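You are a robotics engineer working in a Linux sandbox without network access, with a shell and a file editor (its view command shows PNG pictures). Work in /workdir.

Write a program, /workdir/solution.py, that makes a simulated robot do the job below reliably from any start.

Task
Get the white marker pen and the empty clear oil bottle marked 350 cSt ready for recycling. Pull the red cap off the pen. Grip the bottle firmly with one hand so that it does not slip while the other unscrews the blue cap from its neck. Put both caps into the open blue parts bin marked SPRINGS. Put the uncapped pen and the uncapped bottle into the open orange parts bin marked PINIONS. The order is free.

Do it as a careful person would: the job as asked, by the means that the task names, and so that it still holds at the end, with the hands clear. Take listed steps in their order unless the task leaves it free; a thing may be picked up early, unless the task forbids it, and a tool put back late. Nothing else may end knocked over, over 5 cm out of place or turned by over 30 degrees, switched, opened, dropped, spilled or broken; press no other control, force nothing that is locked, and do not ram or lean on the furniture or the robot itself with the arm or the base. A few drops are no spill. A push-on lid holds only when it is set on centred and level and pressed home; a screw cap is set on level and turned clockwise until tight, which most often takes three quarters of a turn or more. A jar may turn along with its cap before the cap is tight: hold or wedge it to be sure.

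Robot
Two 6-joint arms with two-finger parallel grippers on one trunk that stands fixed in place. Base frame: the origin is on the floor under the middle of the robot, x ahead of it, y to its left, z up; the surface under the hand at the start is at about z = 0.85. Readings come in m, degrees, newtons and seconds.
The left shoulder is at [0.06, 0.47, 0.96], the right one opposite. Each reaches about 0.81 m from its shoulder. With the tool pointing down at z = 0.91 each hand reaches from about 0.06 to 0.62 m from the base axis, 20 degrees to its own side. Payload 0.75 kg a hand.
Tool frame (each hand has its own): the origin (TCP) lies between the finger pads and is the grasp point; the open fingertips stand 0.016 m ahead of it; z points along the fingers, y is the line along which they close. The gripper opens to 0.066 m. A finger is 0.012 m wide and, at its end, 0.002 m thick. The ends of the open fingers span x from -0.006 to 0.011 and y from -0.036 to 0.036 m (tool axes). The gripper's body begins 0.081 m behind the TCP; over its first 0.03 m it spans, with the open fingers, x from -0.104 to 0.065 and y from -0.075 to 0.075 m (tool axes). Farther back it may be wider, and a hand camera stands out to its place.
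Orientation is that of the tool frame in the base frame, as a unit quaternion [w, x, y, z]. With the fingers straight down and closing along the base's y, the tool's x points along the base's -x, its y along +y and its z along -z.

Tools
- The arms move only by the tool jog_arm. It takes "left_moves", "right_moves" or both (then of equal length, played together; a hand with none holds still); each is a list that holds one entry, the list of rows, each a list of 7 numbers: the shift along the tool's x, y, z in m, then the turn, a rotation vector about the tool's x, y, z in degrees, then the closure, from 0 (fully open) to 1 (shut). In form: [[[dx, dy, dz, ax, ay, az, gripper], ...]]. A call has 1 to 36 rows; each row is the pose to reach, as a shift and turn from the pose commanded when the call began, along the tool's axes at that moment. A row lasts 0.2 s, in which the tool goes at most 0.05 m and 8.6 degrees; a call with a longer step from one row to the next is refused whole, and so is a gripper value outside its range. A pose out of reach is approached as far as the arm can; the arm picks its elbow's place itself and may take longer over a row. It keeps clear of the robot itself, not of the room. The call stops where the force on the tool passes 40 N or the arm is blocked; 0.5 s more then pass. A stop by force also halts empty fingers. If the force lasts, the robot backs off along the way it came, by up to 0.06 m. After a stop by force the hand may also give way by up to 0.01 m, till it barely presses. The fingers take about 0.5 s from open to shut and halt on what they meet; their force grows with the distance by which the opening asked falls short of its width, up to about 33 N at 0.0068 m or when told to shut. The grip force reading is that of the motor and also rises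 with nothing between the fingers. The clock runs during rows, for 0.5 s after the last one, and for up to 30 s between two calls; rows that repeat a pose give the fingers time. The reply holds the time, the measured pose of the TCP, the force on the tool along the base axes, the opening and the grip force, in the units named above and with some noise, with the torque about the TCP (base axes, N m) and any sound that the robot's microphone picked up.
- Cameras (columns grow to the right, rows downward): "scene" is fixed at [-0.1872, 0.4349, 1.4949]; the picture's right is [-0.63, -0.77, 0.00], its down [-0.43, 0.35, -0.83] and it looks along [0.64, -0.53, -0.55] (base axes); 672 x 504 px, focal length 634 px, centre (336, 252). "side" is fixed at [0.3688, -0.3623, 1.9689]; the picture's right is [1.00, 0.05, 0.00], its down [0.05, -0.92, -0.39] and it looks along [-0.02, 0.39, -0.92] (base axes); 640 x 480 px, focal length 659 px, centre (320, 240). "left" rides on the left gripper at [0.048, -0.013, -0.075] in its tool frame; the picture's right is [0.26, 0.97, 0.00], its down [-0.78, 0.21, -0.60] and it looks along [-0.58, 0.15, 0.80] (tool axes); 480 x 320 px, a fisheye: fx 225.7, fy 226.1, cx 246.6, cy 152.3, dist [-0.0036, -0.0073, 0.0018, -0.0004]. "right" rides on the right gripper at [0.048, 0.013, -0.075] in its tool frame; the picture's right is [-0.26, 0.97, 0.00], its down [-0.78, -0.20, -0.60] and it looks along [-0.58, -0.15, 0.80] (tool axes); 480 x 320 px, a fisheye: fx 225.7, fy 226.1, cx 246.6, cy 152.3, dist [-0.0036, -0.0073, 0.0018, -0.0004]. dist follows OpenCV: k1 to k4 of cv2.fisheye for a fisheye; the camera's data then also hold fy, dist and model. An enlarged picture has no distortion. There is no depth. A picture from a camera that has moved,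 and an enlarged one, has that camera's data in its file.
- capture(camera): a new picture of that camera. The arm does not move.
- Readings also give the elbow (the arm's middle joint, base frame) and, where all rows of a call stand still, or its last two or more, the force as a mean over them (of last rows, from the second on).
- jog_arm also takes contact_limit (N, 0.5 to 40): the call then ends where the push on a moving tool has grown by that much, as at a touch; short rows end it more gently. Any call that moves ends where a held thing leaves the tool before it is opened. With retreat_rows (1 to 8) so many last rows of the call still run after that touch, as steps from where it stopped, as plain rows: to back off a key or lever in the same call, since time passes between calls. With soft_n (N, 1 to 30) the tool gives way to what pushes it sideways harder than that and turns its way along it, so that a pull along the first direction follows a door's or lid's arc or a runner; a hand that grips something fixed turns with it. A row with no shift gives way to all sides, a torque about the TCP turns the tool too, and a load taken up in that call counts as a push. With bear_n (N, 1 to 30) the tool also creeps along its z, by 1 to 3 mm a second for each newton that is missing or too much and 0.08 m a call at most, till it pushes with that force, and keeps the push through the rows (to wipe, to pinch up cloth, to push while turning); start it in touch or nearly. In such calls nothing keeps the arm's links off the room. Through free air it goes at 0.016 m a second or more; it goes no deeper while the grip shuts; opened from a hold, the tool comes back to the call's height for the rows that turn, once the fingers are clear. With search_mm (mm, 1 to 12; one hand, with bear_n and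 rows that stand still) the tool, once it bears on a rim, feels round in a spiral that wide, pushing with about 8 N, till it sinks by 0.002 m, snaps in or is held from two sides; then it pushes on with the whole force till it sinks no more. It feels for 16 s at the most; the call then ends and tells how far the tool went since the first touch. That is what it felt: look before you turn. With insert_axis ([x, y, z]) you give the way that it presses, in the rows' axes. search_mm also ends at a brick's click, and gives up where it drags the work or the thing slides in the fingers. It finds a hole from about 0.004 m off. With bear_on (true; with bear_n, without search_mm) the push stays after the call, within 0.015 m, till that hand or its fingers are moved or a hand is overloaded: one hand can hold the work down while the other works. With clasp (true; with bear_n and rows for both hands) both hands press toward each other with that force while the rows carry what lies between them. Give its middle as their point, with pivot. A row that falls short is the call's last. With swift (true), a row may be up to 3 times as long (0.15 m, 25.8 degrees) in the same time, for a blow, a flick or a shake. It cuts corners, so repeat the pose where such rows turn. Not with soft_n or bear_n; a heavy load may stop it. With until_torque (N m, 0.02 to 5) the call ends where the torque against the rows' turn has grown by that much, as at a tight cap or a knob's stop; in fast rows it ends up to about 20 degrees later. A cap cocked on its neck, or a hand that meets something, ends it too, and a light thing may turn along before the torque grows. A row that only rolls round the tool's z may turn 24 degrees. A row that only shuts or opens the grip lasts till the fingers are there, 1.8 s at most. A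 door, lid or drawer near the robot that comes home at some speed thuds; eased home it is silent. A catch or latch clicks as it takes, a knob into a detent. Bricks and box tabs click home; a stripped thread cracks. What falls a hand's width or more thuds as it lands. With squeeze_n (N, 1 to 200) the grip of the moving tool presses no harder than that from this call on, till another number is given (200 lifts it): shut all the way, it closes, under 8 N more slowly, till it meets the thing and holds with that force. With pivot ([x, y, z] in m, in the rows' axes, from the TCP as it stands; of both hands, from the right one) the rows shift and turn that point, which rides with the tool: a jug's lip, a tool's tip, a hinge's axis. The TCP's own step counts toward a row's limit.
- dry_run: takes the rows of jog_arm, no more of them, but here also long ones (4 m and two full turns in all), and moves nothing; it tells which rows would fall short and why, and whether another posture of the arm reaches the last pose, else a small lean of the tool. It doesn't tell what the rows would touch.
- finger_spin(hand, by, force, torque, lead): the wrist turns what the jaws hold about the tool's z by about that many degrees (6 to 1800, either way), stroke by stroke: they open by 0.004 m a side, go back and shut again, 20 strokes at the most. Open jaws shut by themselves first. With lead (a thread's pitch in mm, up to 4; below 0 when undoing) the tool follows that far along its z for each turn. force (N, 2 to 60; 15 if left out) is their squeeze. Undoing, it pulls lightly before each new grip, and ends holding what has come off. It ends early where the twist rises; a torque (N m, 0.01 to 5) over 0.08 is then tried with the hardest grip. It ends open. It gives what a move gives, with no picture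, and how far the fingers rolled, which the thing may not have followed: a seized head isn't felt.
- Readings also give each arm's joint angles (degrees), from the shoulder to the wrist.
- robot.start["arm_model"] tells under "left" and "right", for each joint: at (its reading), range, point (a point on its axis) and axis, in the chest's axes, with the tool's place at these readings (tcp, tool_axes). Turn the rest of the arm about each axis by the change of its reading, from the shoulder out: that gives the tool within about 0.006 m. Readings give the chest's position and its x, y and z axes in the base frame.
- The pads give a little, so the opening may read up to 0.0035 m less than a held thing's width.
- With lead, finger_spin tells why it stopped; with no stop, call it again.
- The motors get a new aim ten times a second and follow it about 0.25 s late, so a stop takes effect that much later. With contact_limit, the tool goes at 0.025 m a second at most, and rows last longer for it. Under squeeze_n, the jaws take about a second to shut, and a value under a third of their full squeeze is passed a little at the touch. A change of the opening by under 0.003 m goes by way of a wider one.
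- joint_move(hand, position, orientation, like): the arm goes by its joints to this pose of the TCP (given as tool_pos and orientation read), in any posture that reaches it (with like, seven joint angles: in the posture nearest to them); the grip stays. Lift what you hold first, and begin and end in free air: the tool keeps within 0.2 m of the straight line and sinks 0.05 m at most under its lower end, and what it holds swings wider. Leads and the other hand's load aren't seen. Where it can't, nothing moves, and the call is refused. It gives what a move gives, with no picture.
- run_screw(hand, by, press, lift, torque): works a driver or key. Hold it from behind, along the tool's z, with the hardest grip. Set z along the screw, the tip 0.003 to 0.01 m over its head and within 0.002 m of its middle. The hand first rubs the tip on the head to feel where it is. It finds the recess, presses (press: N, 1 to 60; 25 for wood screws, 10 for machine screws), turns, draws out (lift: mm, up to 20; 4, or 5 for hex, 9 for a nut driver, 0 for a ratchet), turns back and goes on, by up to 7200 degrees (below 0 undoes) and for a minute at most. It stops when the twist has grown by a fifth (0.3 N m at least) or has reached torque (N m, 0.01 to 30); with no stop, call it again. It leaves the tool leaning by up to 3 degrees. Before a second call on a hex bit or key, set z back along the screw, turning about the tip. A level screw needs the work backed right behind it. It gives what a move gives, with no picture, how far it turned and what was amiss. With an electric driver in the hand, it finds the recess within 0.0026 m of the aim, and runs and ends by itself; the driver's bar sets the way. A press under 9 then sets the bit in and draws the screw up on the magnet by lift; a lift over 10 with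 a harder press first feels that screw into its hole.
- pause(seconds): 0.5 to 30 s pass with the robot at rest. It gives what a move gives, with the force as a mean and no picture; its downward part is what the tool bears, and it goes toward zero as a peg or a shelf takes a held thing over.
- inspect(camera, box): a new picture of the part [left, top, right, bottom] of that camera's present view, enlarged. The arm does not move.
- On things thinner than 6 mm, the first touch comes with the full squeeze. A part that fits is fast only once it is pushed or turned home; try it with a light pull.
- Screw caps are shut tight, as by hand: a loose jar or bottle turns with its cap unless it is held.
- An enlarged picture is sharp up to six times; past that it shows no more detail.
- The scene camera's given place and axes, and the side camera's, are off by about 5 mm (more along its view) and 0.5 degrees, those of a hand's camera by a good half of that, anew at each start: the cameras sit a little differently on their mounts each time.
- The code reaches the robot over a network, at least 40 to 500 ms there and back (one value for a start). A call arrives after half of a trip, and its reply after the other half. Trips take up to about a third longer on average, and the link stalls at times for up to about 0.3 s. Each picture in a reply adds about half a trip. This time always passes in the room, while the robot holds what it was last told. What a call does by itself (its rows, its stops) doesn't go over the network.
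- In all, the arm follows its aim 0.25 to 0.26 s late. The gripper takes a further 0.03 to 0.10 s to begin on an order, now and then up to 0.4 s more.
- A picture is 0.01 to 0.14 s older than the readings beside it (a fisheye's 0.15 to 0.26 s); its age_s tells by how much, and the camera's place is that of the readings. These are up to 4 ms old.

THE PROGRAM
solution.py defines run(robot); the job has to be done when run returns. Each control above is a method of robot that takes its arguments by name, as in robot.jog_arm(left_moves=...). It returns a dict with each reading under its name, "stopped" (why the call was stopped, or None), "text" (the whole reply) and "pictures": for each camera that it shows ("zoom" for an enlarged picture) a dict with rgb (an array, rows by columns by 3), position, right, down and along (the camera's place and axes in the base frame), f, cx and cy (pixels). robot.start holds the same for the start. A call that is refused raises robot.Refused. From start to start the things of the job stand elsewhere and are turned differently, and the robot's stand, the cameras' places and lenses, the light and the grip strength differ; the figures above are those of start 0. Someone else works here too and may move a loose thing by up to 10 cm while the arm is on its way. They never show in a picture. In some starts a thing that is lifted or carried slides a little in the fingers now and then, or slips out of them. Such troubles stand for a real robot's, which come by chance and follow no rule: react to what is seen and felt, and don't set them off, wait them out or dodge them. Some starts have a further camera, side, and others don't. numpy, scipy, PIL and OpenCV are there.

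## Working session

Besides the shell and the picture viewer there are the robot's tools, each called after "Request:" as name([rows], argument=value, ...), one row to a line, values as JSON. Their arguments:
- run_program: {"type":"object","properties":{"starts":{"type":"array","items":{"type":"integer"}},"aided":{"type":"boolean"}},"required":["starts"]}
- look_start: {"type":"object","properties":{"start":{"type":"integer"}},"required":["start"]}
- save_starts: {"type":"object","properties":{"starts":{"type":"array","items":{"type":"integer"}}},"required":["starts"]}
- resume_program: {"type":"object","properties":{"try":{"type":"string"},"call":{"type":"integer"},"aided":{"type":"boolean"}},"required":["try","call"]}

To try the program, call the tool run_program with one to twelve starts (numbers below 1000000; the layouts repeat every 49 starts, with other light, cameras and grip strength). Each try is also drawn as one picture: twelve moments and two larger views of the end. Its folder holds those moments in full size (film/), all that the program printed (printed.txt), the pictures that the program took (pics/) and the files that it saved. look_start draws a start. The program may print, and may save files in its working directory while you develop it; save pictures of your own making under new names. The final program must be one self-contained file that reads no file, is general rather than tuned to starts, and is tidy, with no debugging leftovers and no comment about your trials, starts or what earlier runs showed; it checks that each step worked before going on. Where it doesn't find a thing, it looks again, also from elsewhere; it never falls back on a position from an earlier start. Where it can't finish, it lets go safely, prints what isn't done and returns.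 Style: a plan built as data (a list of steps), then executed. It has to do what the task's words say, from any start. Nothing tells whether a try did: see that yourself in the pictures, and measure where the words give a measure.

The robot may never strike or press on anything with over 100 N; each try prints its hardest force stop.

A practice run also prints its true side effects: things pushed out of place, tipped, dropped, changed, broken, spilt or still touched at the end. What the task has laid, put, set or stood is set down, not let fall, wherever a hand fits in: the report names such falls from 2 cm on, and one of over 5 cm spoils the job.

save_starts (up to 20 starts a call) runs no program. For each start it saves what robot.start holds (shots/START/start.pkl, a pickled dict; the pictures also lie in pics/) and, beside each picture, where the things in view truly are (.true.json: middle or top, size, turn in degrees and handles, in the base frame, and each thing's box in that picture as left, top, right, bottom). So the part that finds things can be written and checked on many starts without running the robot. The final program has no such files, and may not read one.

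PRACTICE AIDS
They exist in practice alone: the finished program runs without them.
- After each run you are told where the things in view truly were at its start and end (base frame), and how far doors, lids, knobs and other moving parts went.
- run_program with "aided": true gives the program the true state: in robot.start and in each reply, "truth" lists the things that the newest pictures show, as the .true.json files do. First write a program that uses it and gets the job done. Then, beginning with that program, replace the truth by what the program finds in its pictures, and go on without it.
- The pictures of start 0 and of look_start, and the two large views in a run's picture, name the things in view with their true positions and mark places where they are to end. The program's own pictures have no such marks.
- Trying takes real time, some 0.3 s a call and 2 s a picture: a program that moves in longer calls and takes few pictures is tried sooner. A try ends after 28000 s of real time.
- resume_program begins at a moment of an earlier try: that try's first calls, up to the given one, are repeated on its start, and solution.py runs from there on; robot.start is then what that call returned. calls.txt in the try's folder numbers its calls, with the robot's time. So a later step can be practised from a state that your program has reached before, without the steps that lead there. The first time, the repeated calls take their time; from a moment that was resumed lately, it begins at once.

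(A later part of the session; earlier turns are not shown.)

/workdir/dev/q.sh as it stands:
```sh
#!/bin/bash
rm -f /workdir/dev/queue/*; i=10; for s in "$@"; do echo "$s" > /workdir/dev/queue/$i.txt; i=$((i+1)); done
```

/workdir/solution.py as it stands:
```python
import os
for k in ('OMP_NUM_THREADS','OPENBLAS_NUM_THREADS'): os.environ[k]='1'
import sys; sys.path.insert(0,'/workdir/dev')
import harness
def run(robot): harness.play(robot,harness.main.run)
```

```bash
cd /workdir && ls && ls runs 2>/dev/null | tail -5; cat dev/brief.sh; cat build.py
```

```text
__pycache__
build.py
chk.py
dev
m.py
mont.py
pics
runs
shots
solution.py
src
start0
survey.py
030_start450004
030_start4916
030_start560005
030_start670006
030_start780007
#!/bin/bash
# brief.sh RUNPREFIX
for d in /workdir/runs/$1*; do echo "== $(basename $d)"; awk '/^[0-9]/{n=$1} /##|MISSING|STOP|REFUSED|Error|END|FIND .* moved|FIND .* False|PLAN .* -[0-9]|HEARD [^p]/{print n": "$0}' $d/log.txt | sed -e 's/ err [a-z ]*\[[^]]*\]//g' | cut -c1-${2:-200}; done
import glob,sys
src='\n\n\n'.join(open(f).read().strip('\n') for f in sorted(glob.glob('/workdir/src/*.py')))+'\n'
open('/workdir/dev/main.py','w').write(src)
if len(sys.argv)>1 and sys.argv[1]=='final': open('/workdir/solution.py','w').write(src)
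```

```bash
cd /workdir && dev/brief.sh 030 2>&1 | cut -c1-220 | head -200
```

```text
== 030_start120001
: ## SCENARIO drop:blue cap:release>make_way,drop:pen:release>travel
53: ## INJECT ['drop', 'pen', 'release>travel']
54: 54 stow>release>travel L6 p[ 448  111 1003] F[ 5 -2  1] w0.0 STOP the held thing left the tool t100
54: ## stow pen: a move was stopped: the held thing left the tool
60:    FIND pen True 1s at [428  97 861] z[-0.7 -0.7  0. ] ev 0.45 moved [0 0 0] 
140: ## Done: both caps are in the blue bin, the pen and the bottle in the orange bin.
140: END real 813s cpu 56 {'capture': 253, 'jog_arm': 483} {'left': [0.14, 1.13, 0.48, 0.18, 0.22, 0.15], 'right': [0.17, 1.27, 0.48, 0.14, 0.22, 0.11]}
== 030_start230002
: ## SCENARIO noside,drop:bottle:release>travel
118: ## INJECT ['drop', 'bottle', 'release>travel']
119: 119 stow>release>travel L5 p[366 106 990] F[1 1 1] w0.0 STOP the held thing left the tool HEARD thud t233
119: ## stow bottle: a move was stopped: the held thing left the tool
124:    FIND bottle True 3s at [335 111 871] z[-0.2 -1.  -0. ] ev 0.08 moved [-28  -5   0] 
128:    FIND pen False 0s at [383 109 862] z[ 0.2  1.  -0. ] ev -0.19 moved [0 0 0] 
132:    FIND pen True 1s at [399 106 862] z[ 0.2  1.  -0. ] ev 0.45 moved [16 -3 -1] 
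133: ## Done: both caps are in the blue bin, the pen and the bottle in the orange bin.
133: END real 834s cpu 58 {'capture': 187, 'jog_arm': 565} {'left': [0.1, 1.01, 0.48, 0.2, 0.24, 0.14], 'right': [0.08, 1.13, 0.45, 0.19, 0.17, 0.23]}
== 030_start340003
: ## SCENARIO swappen
152:    seen bottle,orange bin,red cap,blue cap,blue bin MISSING pen
154:    FIND pen True 1s at [328  82 862] z[-0.  1. -0.] ev 0.27 moved [22  1  0] 
154: ## Done: both caps are in the blue bin, the pen and the bottle in the orange bin.
154: END real 1014s cpu 69 {'capture': 301, 'jog_arm': 612} {'left': [0.14, 1.08, 0.41, 0.18, 0.21, 0.2], 'right': [0.1, 1.21, 0.42, 0.14, 0.25, 0.17]}
== 030_start450004
: ## SCENARIO noside,drop:pen:uncap>travel
14: ## INJECT ['drop', 'pen', 'uncap>travel']
15: 15 uncap>travel R6 p[ 367 -130  993] F[ 6  1 -5] w0.0 STOP the held thing left the tool HEARD thud, thud t38
15: ## uncap pen: a move was stopped: the held thing left the tool
20:    FIND pen True 1s at [349 -56 859] z[ 0.6 -0.8 -0. ] ev 0.40 moved [-25  18   0] 
22:    seen pen MISSING blue bin
24:    FIND blue bin True 0s at [ 267 -155  875] z[-0.  0.  1.] ev 0.40 moved [-7 -1  0] 
153:    FIND blue cap False 2s at [ 284 -198  861] z[0. 0. 1.] ev 0.00 moved [0 0 0] 
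157:    FIND blue cap True 3s at [ 284 -198  861] z[0. 0. 1.] ev 0.17 moved [0 0 0] 
158: ## Done: both caps are in the blue bin, the pen and the bottle in the orange bin.
158: END real 849s cpu 63 {'capture': 195, 'jog_arm': 570} {'left': [0.08, 1.11, 0.41, 0.22, 0.17, 0.12], 'right': [0.1, 1.04, 0.54, 0.14, 0.26, 0.07]}
== 030_start4916
: ## SCENARIO drop:blue cap:release>travel
2:    PLAN pick left pen -0.93 1s
121: ## INJECT ['drop', 'blue cap', 'release>travel']
122: 122 stow>release>travel R12 p[ 357 -111  962] F[-5 -5  2] w0.0 STOP the held thing left the tool t191
122: ## stow blue cap: a move was stopped: the held thing left the tool
127:    seen orange bin,blue bin,pen MISSING red cap
129:    seen red cap,blue bin MISSING orange bin tool[8 3 3]
129:    FIND orange bin True 1s at [361 204 875] z[-0.  0.  1.] ev 0.41 moved [1 1 0] 
129:    FIND red cap True 2s at [ 322 -133  862] z[-0.  1.  0.] ev 0.44 moved [-10  -3   0] 
129:    FIND blue cap False 5s at [ 364 -114  861] z[0. 0. 1.] ev -0.68 moved [0 0 0] 
147:    FIND blue cap False 3s at [ 364 -114  861] z[0. 0. 1.] ev -0.60 moved [0 0 0] 
152:    FIND blue cap False 4s at [ 364 -114  861] z[0. 0. 1.] ev -0.57 moved [0 0 0] 
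157:    FIND blue cap True 4s at [299 -99 866] z[-1.  -0.1  0. ] ev 0.17 moved [-65  15   5] 
162:    FIND blue cap False 2s at [299 -99 866] z[-1.  -0.1  0. ] ev -0.05 moved [0 0 0] 
167:    FIND blue cap False 3s at [299 -99 866] z[-1.  -0.1  0. ] ev 0.01 moved [0 0 0] 
168: ## Done: both caps are in the blue bin, the pen and the bottle in the orange bin.
168: ## The blue cap was laid in its bin, but the last pictures do not show it.
168: END real 950s cpu 98 {'capture': 261, 'jog_arm': 557} {'left': [0.1, 1.0, 0.52, 0.17, 0.27, 0.1], 'right': [0.11, 1.13, 0.47, 0.25, 0.21, 0.23]}
== 030_start560005
: ## SCENARIO drop:red cap:release>travel
37: ## INJECT ['drop', 'red cap', 'release>travel']
38: 38 stow>release>travel R12 p[ 413  -75 1001] F[3 1 2] w0.0 STOP the held thing left the tool HEARD thud t79
38: ## stow red cap: a move was stopped: the held thing left the tool
45:    FIND red cap True 1s at [ 524 -101  858] z[-1. -0.  0.] ev 0.39 moved [117 -31  -1] 
177: ## Done: both caps are in the blue bin, the pen and the bottle in the orange bin.
177: END real 963s cpu 79 {'capture': 225, 'jog_arm': 628} {'left': [0.13, 1.08, 0.48, 0.16, 0.27, 0.17], 'right': [0.1, 1.17, 0.51, 0.15, 0.25, 0.2]}
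== 030_start670006
: ## SCENARIO noside,drop:red cap:check_load
132:    FIND pen False 1s at [325  35 862] z[ 0.3  0.9 -0. ] ev 0.00 moved [0 0 0] 
137:    FIND pen True 2s at [325  35 862] z[ 0.3  1.  -0. ] ev 0.46 moved [ 0  0 -1] 
139: ## Done: both caps are in the blue bin, the pen and the bottle in the orange bin.
139: END real 792s cpu 57 {'capture': 186, 'jog_arm': 528} {'left': [0.09, 1.15, 0.45, 0.1, 0.3, 0.25], 'right': [0.11, 1.15, 0.49, 0.13, 0.24, 0.19]}
== 030_start780007
: ## SCENARIO swapbottle
69:    PLAN pick left bottle -3.17 0s
153: ## Done: both caps are in the blue bin, the pen and the bottle in the orange bin.
153: END real 872s cpu 64 {'capture': 235, 'jog_arm': 541} {'left': [0.11, 1.14, 0.46, 0.17, 0.24, 0.2], 'right': [0.1, 1.19, 0.48, 0.21, 0.21, 0.12]}
```

```bash
cd /workdir && dev/q.sh; python3 build.py final && wc -l solution.py && cp solution.py /tmp/final_030.py && sed -n 1,480p solution.py
```

```text
1891 solution.py
"""Uncap a marker pen and an oil bottle and sort the four parts into two bins.

The pictures feed one estimate that holds the places of the things together
with the errors of the arms' joints and of the cameras.  Grasps, two-handed
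poses, set-downs and the ways between them are chosen against that estimate.
Units are metres and radians, in the base frame unless said otherwise.
"""
import contextlib
import functools
import itertools
from collections import namedtuple

import cv2
import numpy as np
from scipy.spatial import ConvexHull
from scipy.spatial.transform import Rotation

TABLE = 0.85
HANDS = ("left", "right")
X, Y, Z = np.eye(3)
DEG = np.pi / 180
ROOMY, DEEP = 0.05, 0.005  # Gaps wider and overlaps deeper than these are not measured further.


class Trouble(Exception):
    """A step did not go as planned."""


def other(hand):
    return HANDS[hand == "left"]


# ---------------------------------------------------------------- geometry

def norm(v):
    return np.linalg.norm(v, axis=-1)


def unit(v):
    return v / (norm(v)[..., None] + 1e-12)


def turn(vector):
    """Rotation matrix of a rotation vector."""
    return cv2.Rodrigues(np.asarray(vector, float))[0]


def turn_of(matrix):
    return Rotation.from_matrix(matrix).as_rotvec()


def heading(angle):
    return np.array([np.cos(angle), np.sin(angle), 0.0])


def axes(z, x=None):
    """Axes with the given z, and with x as near as can be to the given one."""
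    z = unit(np.asarray(z, float))
    if x is None:
        x = np.eye(3)[np.argmin(abs(z))]
    x = unit(x - z * (x @ z))
    return np.column_stack([x, np.cross(z, x), z])


class Pose:
    """A place and axes.  pose(points) maps points, a @ b chains two poses."""

    def __init__(self, p=(0, 0, 0), R=np.eye(3)):
        self.p, self.R = np.array(p, float), np.array(R, float)

    def __call__(self, points):
        return np.asarray(points) @ self.R.T + self.p

    def __matmul__(self, other):
        return Pose(self(other.p), self.R @ other.R)

    def inverse(self):
        return Pose(-self.p @ self.R, self.R.T)

    def local(self, points):
        return (np.asarray(points) - self.p) @ self.R

    def shifted(self, by):
        return Pose(self.p + by, self.R)

    def toward(self, other, share):
        return Pose(self.p + share * (other.p - self.p),
                    self.R @ turn(share * turn_of(self.R.T @ other.R)))

    def apart(self, other):
        """Distance and angle to another pose."""
        return norm(other.p - self.p), norm(turn_of(self.R.T @ other.R))

    def twists(self):
        """Motions (velocity at the origin, spin) along and about the own axes."""
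        spin = np.vstack([np.cross(self.p, self.R.T).T, self.R])
        return np.hstack([np.vstack([self.R, np.zeros((3, 3))]), spin])


class Solid:
    """The convex hull of some points."""

    def __init__(self, points):
        self.points = np.asarray(points, float)
        self.planes = np.unique(ConvexHull(self.points).equations.round(6), axis=0)

    def distance(self, points):
        """A lower bound of each point's distance, below 0 inside."""
        return (points @ self.planes[:, :3].T + self.planes[:, 3]).max(axis=-1)

    def hides(self, eye, points, margin):
        """Which points lie behind the solid, grown by margin, as seen from eye."""
        rate = (points - eye) @ self.planes[:, :3].T
        rate[abs(rate) < 1e-9] = 1e-9
        cut = (margin - self.planes[:, :3] @ eye - self.planes[:, 3]) / rate
        enter = np.where(rate < 0, cut, 0).max(axis=1).clip(0)
        leave = np.where(rate > 0, cut, np.inf).min(axis=1)
        return enter < np.minimum(leave, 1 - 0.002 / norm(points - eye))


def box(xs, ys, zs):
    return np.array(list(itertools.product(xs, ys, zs)), float)


def rings(*profile, count=12):
    """Points of a body of revolution about z, from (radius, z) pairs."""
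    a = np.arange(count) * 2 * np.pi / count
    return np.vstack([np.column_stack([r * np.cos(a), r * np.sin(a), np.full(count, z)])
                      for r, z in profile])


def rounded_box(half_x, half_y, radius, zs):
    a = np.linspace(0, np.pi / 2, 5)
    corner = np.column_stack([half_x - radius * (1 - np.cos(a)), half_y - radius * (1 - np.sin(a))])
    return np.array([[sx * x, sy * y, z] for x, y in corner
                     for sx in (-1, 1) for sy in (-1, 1) for z in zs])


def filled(points, spacing):
    """The points, and more along the edges of their convex hull."""
    edges = {tuple(sorted(pair)) for face in ConvexHull(points).simplices
             for pair in itertools.combinations(face, 2)}
    lines = [np.linspace(points[i], points[j], int(norm(points[i] - points[j]) / spacing) + 2)
             for i, j in edges]
    lines = np.vstack(lines)
    return lines[np.unique((lines / spacing).round(), axis=0, return_index=True)[1]]


class Body:
    """Convex solids that move together, with points along their edges."""

    def __init__(self, placed, spacing):
        clouds = [pose(solid.points) for solid, pose in placed]
        planes = [Solid(cloud).planes for cloud in clouds]
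        self.planes, self.first = np.vstack(planes), np.cumsum([0] + [len(p) for p in planes[:-1]])
        self.points = np.vstack([filled(cloud, spacing) for cloud in clouds])
        low, high = self.points.min(axis=0), self.points.max(axis=0)
        self.middle, self.half = (low + high) / 2, (high - low) / 2

    def distance(self, points, limit):
        points = points[(abs(points - self.middle) < self.half + limit).all(axis=1)]
        if not len(points):
            return limit
        heights = self.planes[:, :3] @ points.T + self.planes[:, 3:]
        return min(limit, np.maximum.reduceat(heights, self.first).min())

    def gap(self, pose, other, other_pose, limit=ROOMY):
        if norm(pose(self.middle) - other_pose(other.middle)) > norm(self.half) + norm(other.half) + limit:
            return limit
        relative = pose.inverse() @ other_pose
        limit = self.distance(relative(other.points), limit)
        return limit if limit < -DEEP else other.distance(relative.local(self.points), limit)


# ------------------------------------------------------------------- robot

JOINTS = [0, 1, 3, 4, 5, 6]
OPEN = 0.066
TIP = 0.016


class Arm:
    """Kinematics of one arm: waist, shoulder, elbow and a three-joint wrist."""

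    def __init__(self, model, chest):
        points = np.array(model["point"]) + chest
        self.shoulder = points[1]
        self.upper, self.fore = norm(points[3] - points[1]), norm(points[5] - points[3])
        self.hand = norm(np.array(model["tcp"]) + chest - points[5])
        self.sign = np.sign(model["axis"][0][2])
        self.low, self.high = np.array(model["range"])[JOINTS].T * DEG
        between = np.arccos(unit(points[3] - points[1]) @ unit(points[5] - points[3]))
        self.bend = model["at"][3] * DEG - between

    def chain(self, q):
        """The tool's pose, and a point on and the axis of each joint."""
        waist = turn(Z * self.sign * q[0])
        elbow = self.shoulder + waist @ turn(Y * (q[1] + self.bend))[:, 2] * self.upper
        fore = waist @ turn(Y * (q[1] + q[2])) @ turn(Z * self.sign * q[3])
        wrist = elbow + fore[:, 2] * self.fore
        R = fore @ turn(Y * q[4]) @ turn(Z * self.sign * q[5])
        points = np.array([self.shoulder, self.shoulder, elbow, wrist, wrist, wrist])
        spins = np.array([self.sign * Z, waist[:, 1], waist[:, 1],
                          self.sign * fore[:, 2], fore[:, 1], self.sign * R[:, 2]])
        return Pose(wrist + R[:, 2] * self.hand, R), points, spins

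    def pose(self, q):
        return self.chain(q)[0]

    def angles(self, pose):
        """Joint angles for a pose (elbow up, wrist bent forward), limits aside."""
        d = pose.p - self.hand * pose.R[:, 2] - self.shoulder
        cosine = (d @ d - self.upper ** 2 - self.fore ** 2) / (2 * self.upper * self.fore)
        fold = np.arccos(np.clip(cosine, -1, 1))
        swing = np.arctan2(d[1], d[0])
        lean = np.arctan2(norm(d[:2]), d[2]) - np.arctan2(
            self.fore * np.sin(fold), self.upper + self.fore * np.cos(fold))
        W = (turn(Z * swing) @ turn(Y * (lean + fold))).T @ pose.R
        return np.array([self.sign * swing, lean - self.bend, fold + self.bend,
                         self.sign * np.arctan2(W[1, 2], W[0, 2]),
                         np.arccos(np.clip(W[2, 2], -1, 1)),
                         self.sign * np.arctan2(W[2, 1], -W[2, 0])])

    def slack(self, q):
        """How far the posture is from joint limits, a straight wrist and a stretched arm.

        Near full stretch the joints' friction reads as a force great enough to stop a move.
        """
        return min((q - self.low).min() - 7 * DEG, (self.high - q).min() - 7 * DEG,
                   q[2] - self.bend - 28 * DEG, 150 * DEG - q[2], q[4] - 18 * DEG,
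                   150 * DEG - abs(q[3]))


def finger_section(side, behind, inner, outer, xs):
    return box(xs, [side * inner, side * outer], [TIP - behind])


def finger_solids(side):
    """The wedge and the base of a finger, with the jaws shut."""
    end = finger_section(side, 0.0, 0.0, 0.0018, (-0.0012, 0.0085))
    waist = finger_section(side, 0.043, 0.0039, 0.0193, (-0.0163, 0.0175))
    knuckle = finger_section(side, 0.066, 0.005, 0.027, (-0.027, 0.026))
    root = finger_section(side, 0.088, 0.0065, 0.027, (-0.02, 0.02))
    return Solid(np.vstack([end, waist])), Solid(np.vstack([waist, knuckle, root]))


FINGERS = {side: finger_solids(side) for side in (-1, 1)}
HOUSING = [(-0.103, -0.093), (-0.115, -0.117), (-0.072, -0.138), (-0.06, -0.112)]
PALM = [Solid(points) for points in (
    box((-0.02, 0.02), (-0.076, 0.076), (-0.072, -0.098)),
    np.vstack([box((-0.034, 0.034), (-0.03, 0.03), (-0.093, -0.099)),
               box((-0.02, 0.02), (-0.076, 0.076), (-0.093, -0.099))]),
    np.array([[x, y, z] for x, z in HOUSING for y in (-0.025, 0.025)]),
    box((-0.07, -0.03), (-0.018, 0.018), (-0.11, -0.135)),
    box((-0.038, 0.02), (-0.02, 0.02), (-0.084, -0.134)),
    rings((0.03, -0.126), (0.042, -0.135), (0.042, -0.16), (0.036, -0.225), count=8))]
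LENS = {hand: Solid(np.array([[x, side * y, z] for y in (0.002, 0.026) for x, z in (
    (0.02, -0.083), (0.02, -0.09), (0.054, -0.091), (0.066, -0.081), (0.057, -0.068))]))
    for hand, side in zip(HANDS, (-1, 1))}
LINK = Solid(rings((0.034, -0.02), (0.034, 0.33), count=8))
LINK_BODY = Body([(LINK, Pose())], 0.05)


def hand_solids(hand, pose, opening):
    """(solid, pose) pairs of a hand: the two wedges first, the hand's camera last."""
    jaws = {side: pose @ Pose(Y * side * opening / 2) for side in FINGERS}
    return ([(FINGERS[side][k], jaws[side]) for k in (0, 1) for side in FINGERS]
            + [(solid, pose) for solid in PALM + [LENS[hand]]])


@functools.lru_cache(maxsize=None)
def hand_body(hand, millimetres):
    return Body(hand_solids(hand, Pose(), millimetres / 1000), 0.014)


def link_solids(arm, q):
    shoulder, _, elbow, wrist = arm.chain(q)[1][:4]
    return [(LINK, Pose(a, axes(b - a))) for a, b in ((shoulder, elbow), (elbow, wrist))]


# ------------------------------------------------------------------ things

# A coloured piece of a thing.  A band is a label's stripe, seen on its near side only.
Patch = namedtuple("Patch", "colour points band", defaults=[False])

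BINS = ("blue bin", "orange bin")
BIN_HALF = np.array([0.0475, 0.075, 0.025])
BIN_WALL = 0.0045
BIN_FLOOR = 0.003
PEN_RADIUS = 0.0085
BOTTLE_RADIUS = 0.0183

BIN_SHELL = rounded_box(*BIN_HALF[:2], 0.0045, (-BIN_HALF[2], BIN_HALF[2]))
BIN_HULL = Solid(BIN_SHELL)
BIN_LABELS = Solid(box((-0.038, 0.038), (-0.08, 0.08), (-0.03, 0.0)))
BIN_WALLS = [box((s * BIN_HALF[0], s * (BIN_HALF[0] - BIN_WALL)), (-BIN_HALF[1], BIN_HALF[1]),
                 (-BIN_HALF[2], BIN_HALF[2])) for s in (-1, 1)]
BIN_WALLS += [box((-BIN_HALF[0], BIN_HALF[0]), (s * BIN_HALF[1], s * (BIN_HALF[1] - BIN_WALL)),
                  (-BIN_HALF[2], BIN_HALF[2])) for s in (-1, 1)]
BARREL = ((PEN_RADIUS, -0.059), (PEN_RADIUS, 0.031))
NIB = ((0.007, 0.031), (0.002, 0.059))
NIB_COLLAR = ((0.0055, 0.031), (0.0055, 0.049))
RED_CAP = ((PEN_RADIUS, -0.022), (PEN_RADIUS, 0.0205), (0.007, 0.022))
FLASK = ((BOTTLE_RADIUS, -0.055), (BOTTLE_RADIUS, 0.028), (0.011, 0.037))
STRIPE = ((BOTTLE_RADIUS, 0.005), (BOTTLE_RADIUS, 0.016))
NECK = ((0.012, 0.037), (0.01, 0.055))
BLUE_CAP = ((0.013, -0.008), (0.013, 0.007), (0.012, 0.008))
BLUE_CAP_AND_RING = ((0.012, 0.0395), (0.013, 0.042), (0.013, 0.057), (0.012, 0.058))


class Thing:
    """A thing of the job.  Its pose is in the frame of the hand that holds it, if any.

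    The z axis of a round thing runs along it, toward its cap or closed end.
    pale is the profile of its white part.  capped_patches show while the cap is on.
    A lost thing keeps its last pose till it is found again.  A stowed one has been laid or seen in its bin.
    """

    def __init__(self, name, shapes, patches, pale=None, cap=None, seat=0.0, capped_patches=None):
        self.name, self.pale, self.cap, self.seat = name, pale, cap, seat
        self.own_solids = [Solid(shape) for shape in shapes]
        self.own_patches, self.capped_patches = patches, capped_patches
        self.pose, self.holder, self.lost, self.stowed = None, None, True, False

    def solids(self):
        seated = [(s, Pose(Z * self.seat)) for s in self.cap.own_solids] if self.cap else []
        return [(s, Pose()) for s in self.own_solids] + seated

    def body(self):
        return thing_body(self, bool(self.cap))

    def points(self):
        return np.vstack([place(solid.points) for solid, place in self.solids()])

    def patches(self):
        return self.capped_patches if self.cap else self.own_patches

    def rests(self):
        """Axes in which the thing can rest on the bench."""
        if self.name in BINS:
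            return [turn(Z * yaw * DEG) for yaw in range(0, 180, 12)]
        laid = [axes(heading(yaw * DEG), Z) for yaw in range(0, 360, 20)]
        return laid if self.name == "pen" else laid + [np.eye(3)]


@functools.lru_cache(maxsize=None)
def thing_body(thing, capped):
    return Body(thing.solids()[:None if capped else len(thing.own_solids)], 0.008)


def make_things():
    def patch(colour, profile, along=0.0, band=False):
        return Patch(colour, rings(*profile, count=32) + Z * along, band)

    red = Thing("red cap", [rings(*RED_CAP)], [patch("red", RED_CAP)])
    blue = Thing("blue cap", [rings(*BLUE_CAP)], [patch("blue", BLUE_CAP)])
    stripe = patch("blue", STRIPE, band=True)
    return {thing.name: thing for thing in (
        Thing("blue bin", BIN_WALLS, [Patch("blue", BIN_SHELL)]),
        Thing("orange bin", BIN_WALLS, [Patch("orange", BIN_SHELL)]),
        Thing("pen", [rings(*BARREL), rings(*NIB)], [patch("red", NIB_COLLAR)], BARREL,
              red, 0.053, [patch("red", RED_CAP, 0.053)]),
        Thing("bottle", [rings(*FLASK), rings(*NECK)], [stripe], None,
              blue, 0.05, [patch("blue", BLUE_CAP_AND_RING), stripe]),
        red, blue)}


# ---------------------------------------------------------------- pictures

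HUES = {"red": (-18, 7), "orange": (7, 30), "blue": (192, 232)}


def sample(image, pixels):
    flat = pixels.reshape(len(pixels), -1, 2).astype(np.float32)
    values = cv2.remap(image, flat, None, cv2.INTER_LINEAR, borderMode=cv2.BORDER_REPLICATE)
    return values.reshape(pixels.shape[:-1] + image.shape[2:])


def balanced(rgb):
    """A picture without its colour cast, judged by the nearly grey pixels."""
    rgb = np.asarray(rgb, np.float32)
    pixels = rgb[::3, ::3].reshape(-1, 3)
    top = pixels.max(axis=1)
    grey = pixels[(top > 70) & (top < 250) & (np.ptp(pixels, axis=1) < 0.22 * top)]
    return rgb / np.median(grey / grey.mean(axis=1, keepdims=True), axis=0) if len(grey) > 200 else rgb


def picture_pose(picture):
    R = np.column_stack([picture["right"], picture["down"], picture["along"]])
    return Pose(picture["position"], Rotation.from_matrix(R).as_matrix())


class View:
    """One picture with its lens and colour maps; eye is the camera's estimated pose."""

    def __init__(self, camera, picture):
        self.camera = camera
        self.given = self.eye = picture_pose(picture)
        self.f = np.array([picture["f"], picture.get("fy", picture["f"])])
        self.centre = np.array([picture["cx"], picture["cy"]]) - 0.5
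        self.dist = picture["dist"] if picture.get("model") == "fisheye" else None
        self.rgb = balanced(picture["rgb"])
        self.size = np.array(self.rgb.shape[1::-1])
        r, g, b = self.rgb.transpose(2, 0, 1)
        self.grey = (r + g + b) / 3
        self.shade = np.log(cv2.GaussianBlur(self.rgb, (0, 0), 0.6) + 25)
        self.chroma = np.dstack([r - g, b - (r + g) / 2])
        hue = (cv2.cvtColor(self.rgb / 255, cv2.COLOR_RGB2HSV)[..., 0] + 60) % 360 - 60
        vivid = np.ptp(self.rgb, axis=2) / (self.rgb.max(axis=2) + 40)
        self.masks = {colour: ((hue > low) & (hue <= high)
                               & (vivid > (0.135 if colour == "blue" else 0.22))).astype(np.float32)
                      for colour, (low, high) in HUES.items()}
        self.masks["white"] = ((vivid < 0.13) & (self.grey > 95)).astype(np.float32)
        self.masks["contour"] = cv2.erode(self.masks["blue"], np.ones((3, 3)))

    def bent(self, angle):
        return 1 + sum(k * angle ** (2 * i + 2) for i, k in enumerate(self.dist))

    def project(self, points):
        d = self.eye.local(points)
        if self.dist is None:
            return self.centre + self.f * d[..., :2] / d[..., 2:].clip(1e-3)
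        angle = np.arctan2(norm(d[..., :2]), d[..., 2])
        return self.centre + self.f * unit(d[..., :2]) * (angle * self.bent(angle))[..., None]

    def ray(self, pixel):
        m = (np.asarray(pixel) - self.centre) / self.f
        if self.dist is None:
            return self.eye.R @ unit(np.append(m, 1))
        angle = norm(m) / self.bent(norm(m) / self.bent(norm(m)))
        return self.eye.R @ np.append(unit(m) * np.sin(angle), np.cos(angle))

    def at_height(self, pixel, height):
        ray = self.ray(pixel)
        return self.eye.p + ray * (height - self.eye.p[2]) / min(ray[2], -1e-3)

    def scale(self, point):
        """Pixels per metre at a point."""
        return self.f[0] / norm(point - self.eye.p)

    def shows(self, points):
        pixels = self.project(points)
        return (((pixels > 2) & (pixels < self.size - 3)).all(axis=-1)
                & (unit(self.eye.local(points))[..., 2] > 0.5))

    def gradient(self, points, normals):
        """Pixels along each normal per metre that its point moves."""
        base = self.project(points)
        return np.column_stack([((self.project(points + 1e-4 * e) - base) * normals).sum(axis=1)
                                for e in (X, Y, Z)]) / 1e-4

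    def outline(self, points, band=False):
        """Points along the border of a patch, and the border's outward normals in the picture."""
        if band:
            starts, ends = self.band_border(points)
        else:
            d = (points - self.eye.p) @ axes(points.mean(axis=0) - self.eye.p)
            flat = (1000 * d[:, :2] / d[:, 2:].clip(1e-3)).astype(np.float32)
            starts = points[cv2.convexHull(flat, returnPoints=False).ravel()]
            ends = np.roll(starts, -1, axis=0)
        lengths = norm(self.project(ends) - self.project(starts)) + 1e-6
        total = np.cumsum(lengths)
        count = int(np.clip(total[-1] / 2, 24, 120))
        along = (np.arange(count) + 0.5) * total[-1] / count
        k = np.searchsorted(total, along)
        border = ends[k] + (starts[k] - ends[k]) * ((total[k] - along) / lengths[k])[:, None]
        pixels = self.project(border)
        tangents = unit(self.project(border + 1e-3 * (ends[k] - starts[k])) - pixels)
        normals = tangents[:, ::-1] * [1, -1]
        return border, normals * np.sign(((pixels - pixels.mean(axis=0)) * normals).sum())

    def band_border(self, points):
        lower, upper = np.split(points, 2)
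        facing = (unit(lower - lower.mean(axis=0)) * unit(self.eye.p - lower)).sum(axis=1)
        width = max(2, int((facing > 0.12).sum()) // 2)
        near = (np.argmax(facing) + np.arange(-width, width + 1)) % len(lower)
        loop = np.vstack([lower[near], upper[near[::-1]]])
        return loop, np.roll(loop, -1, axis=0)

    def edges(self, colour, pixels, normals, reach):
```

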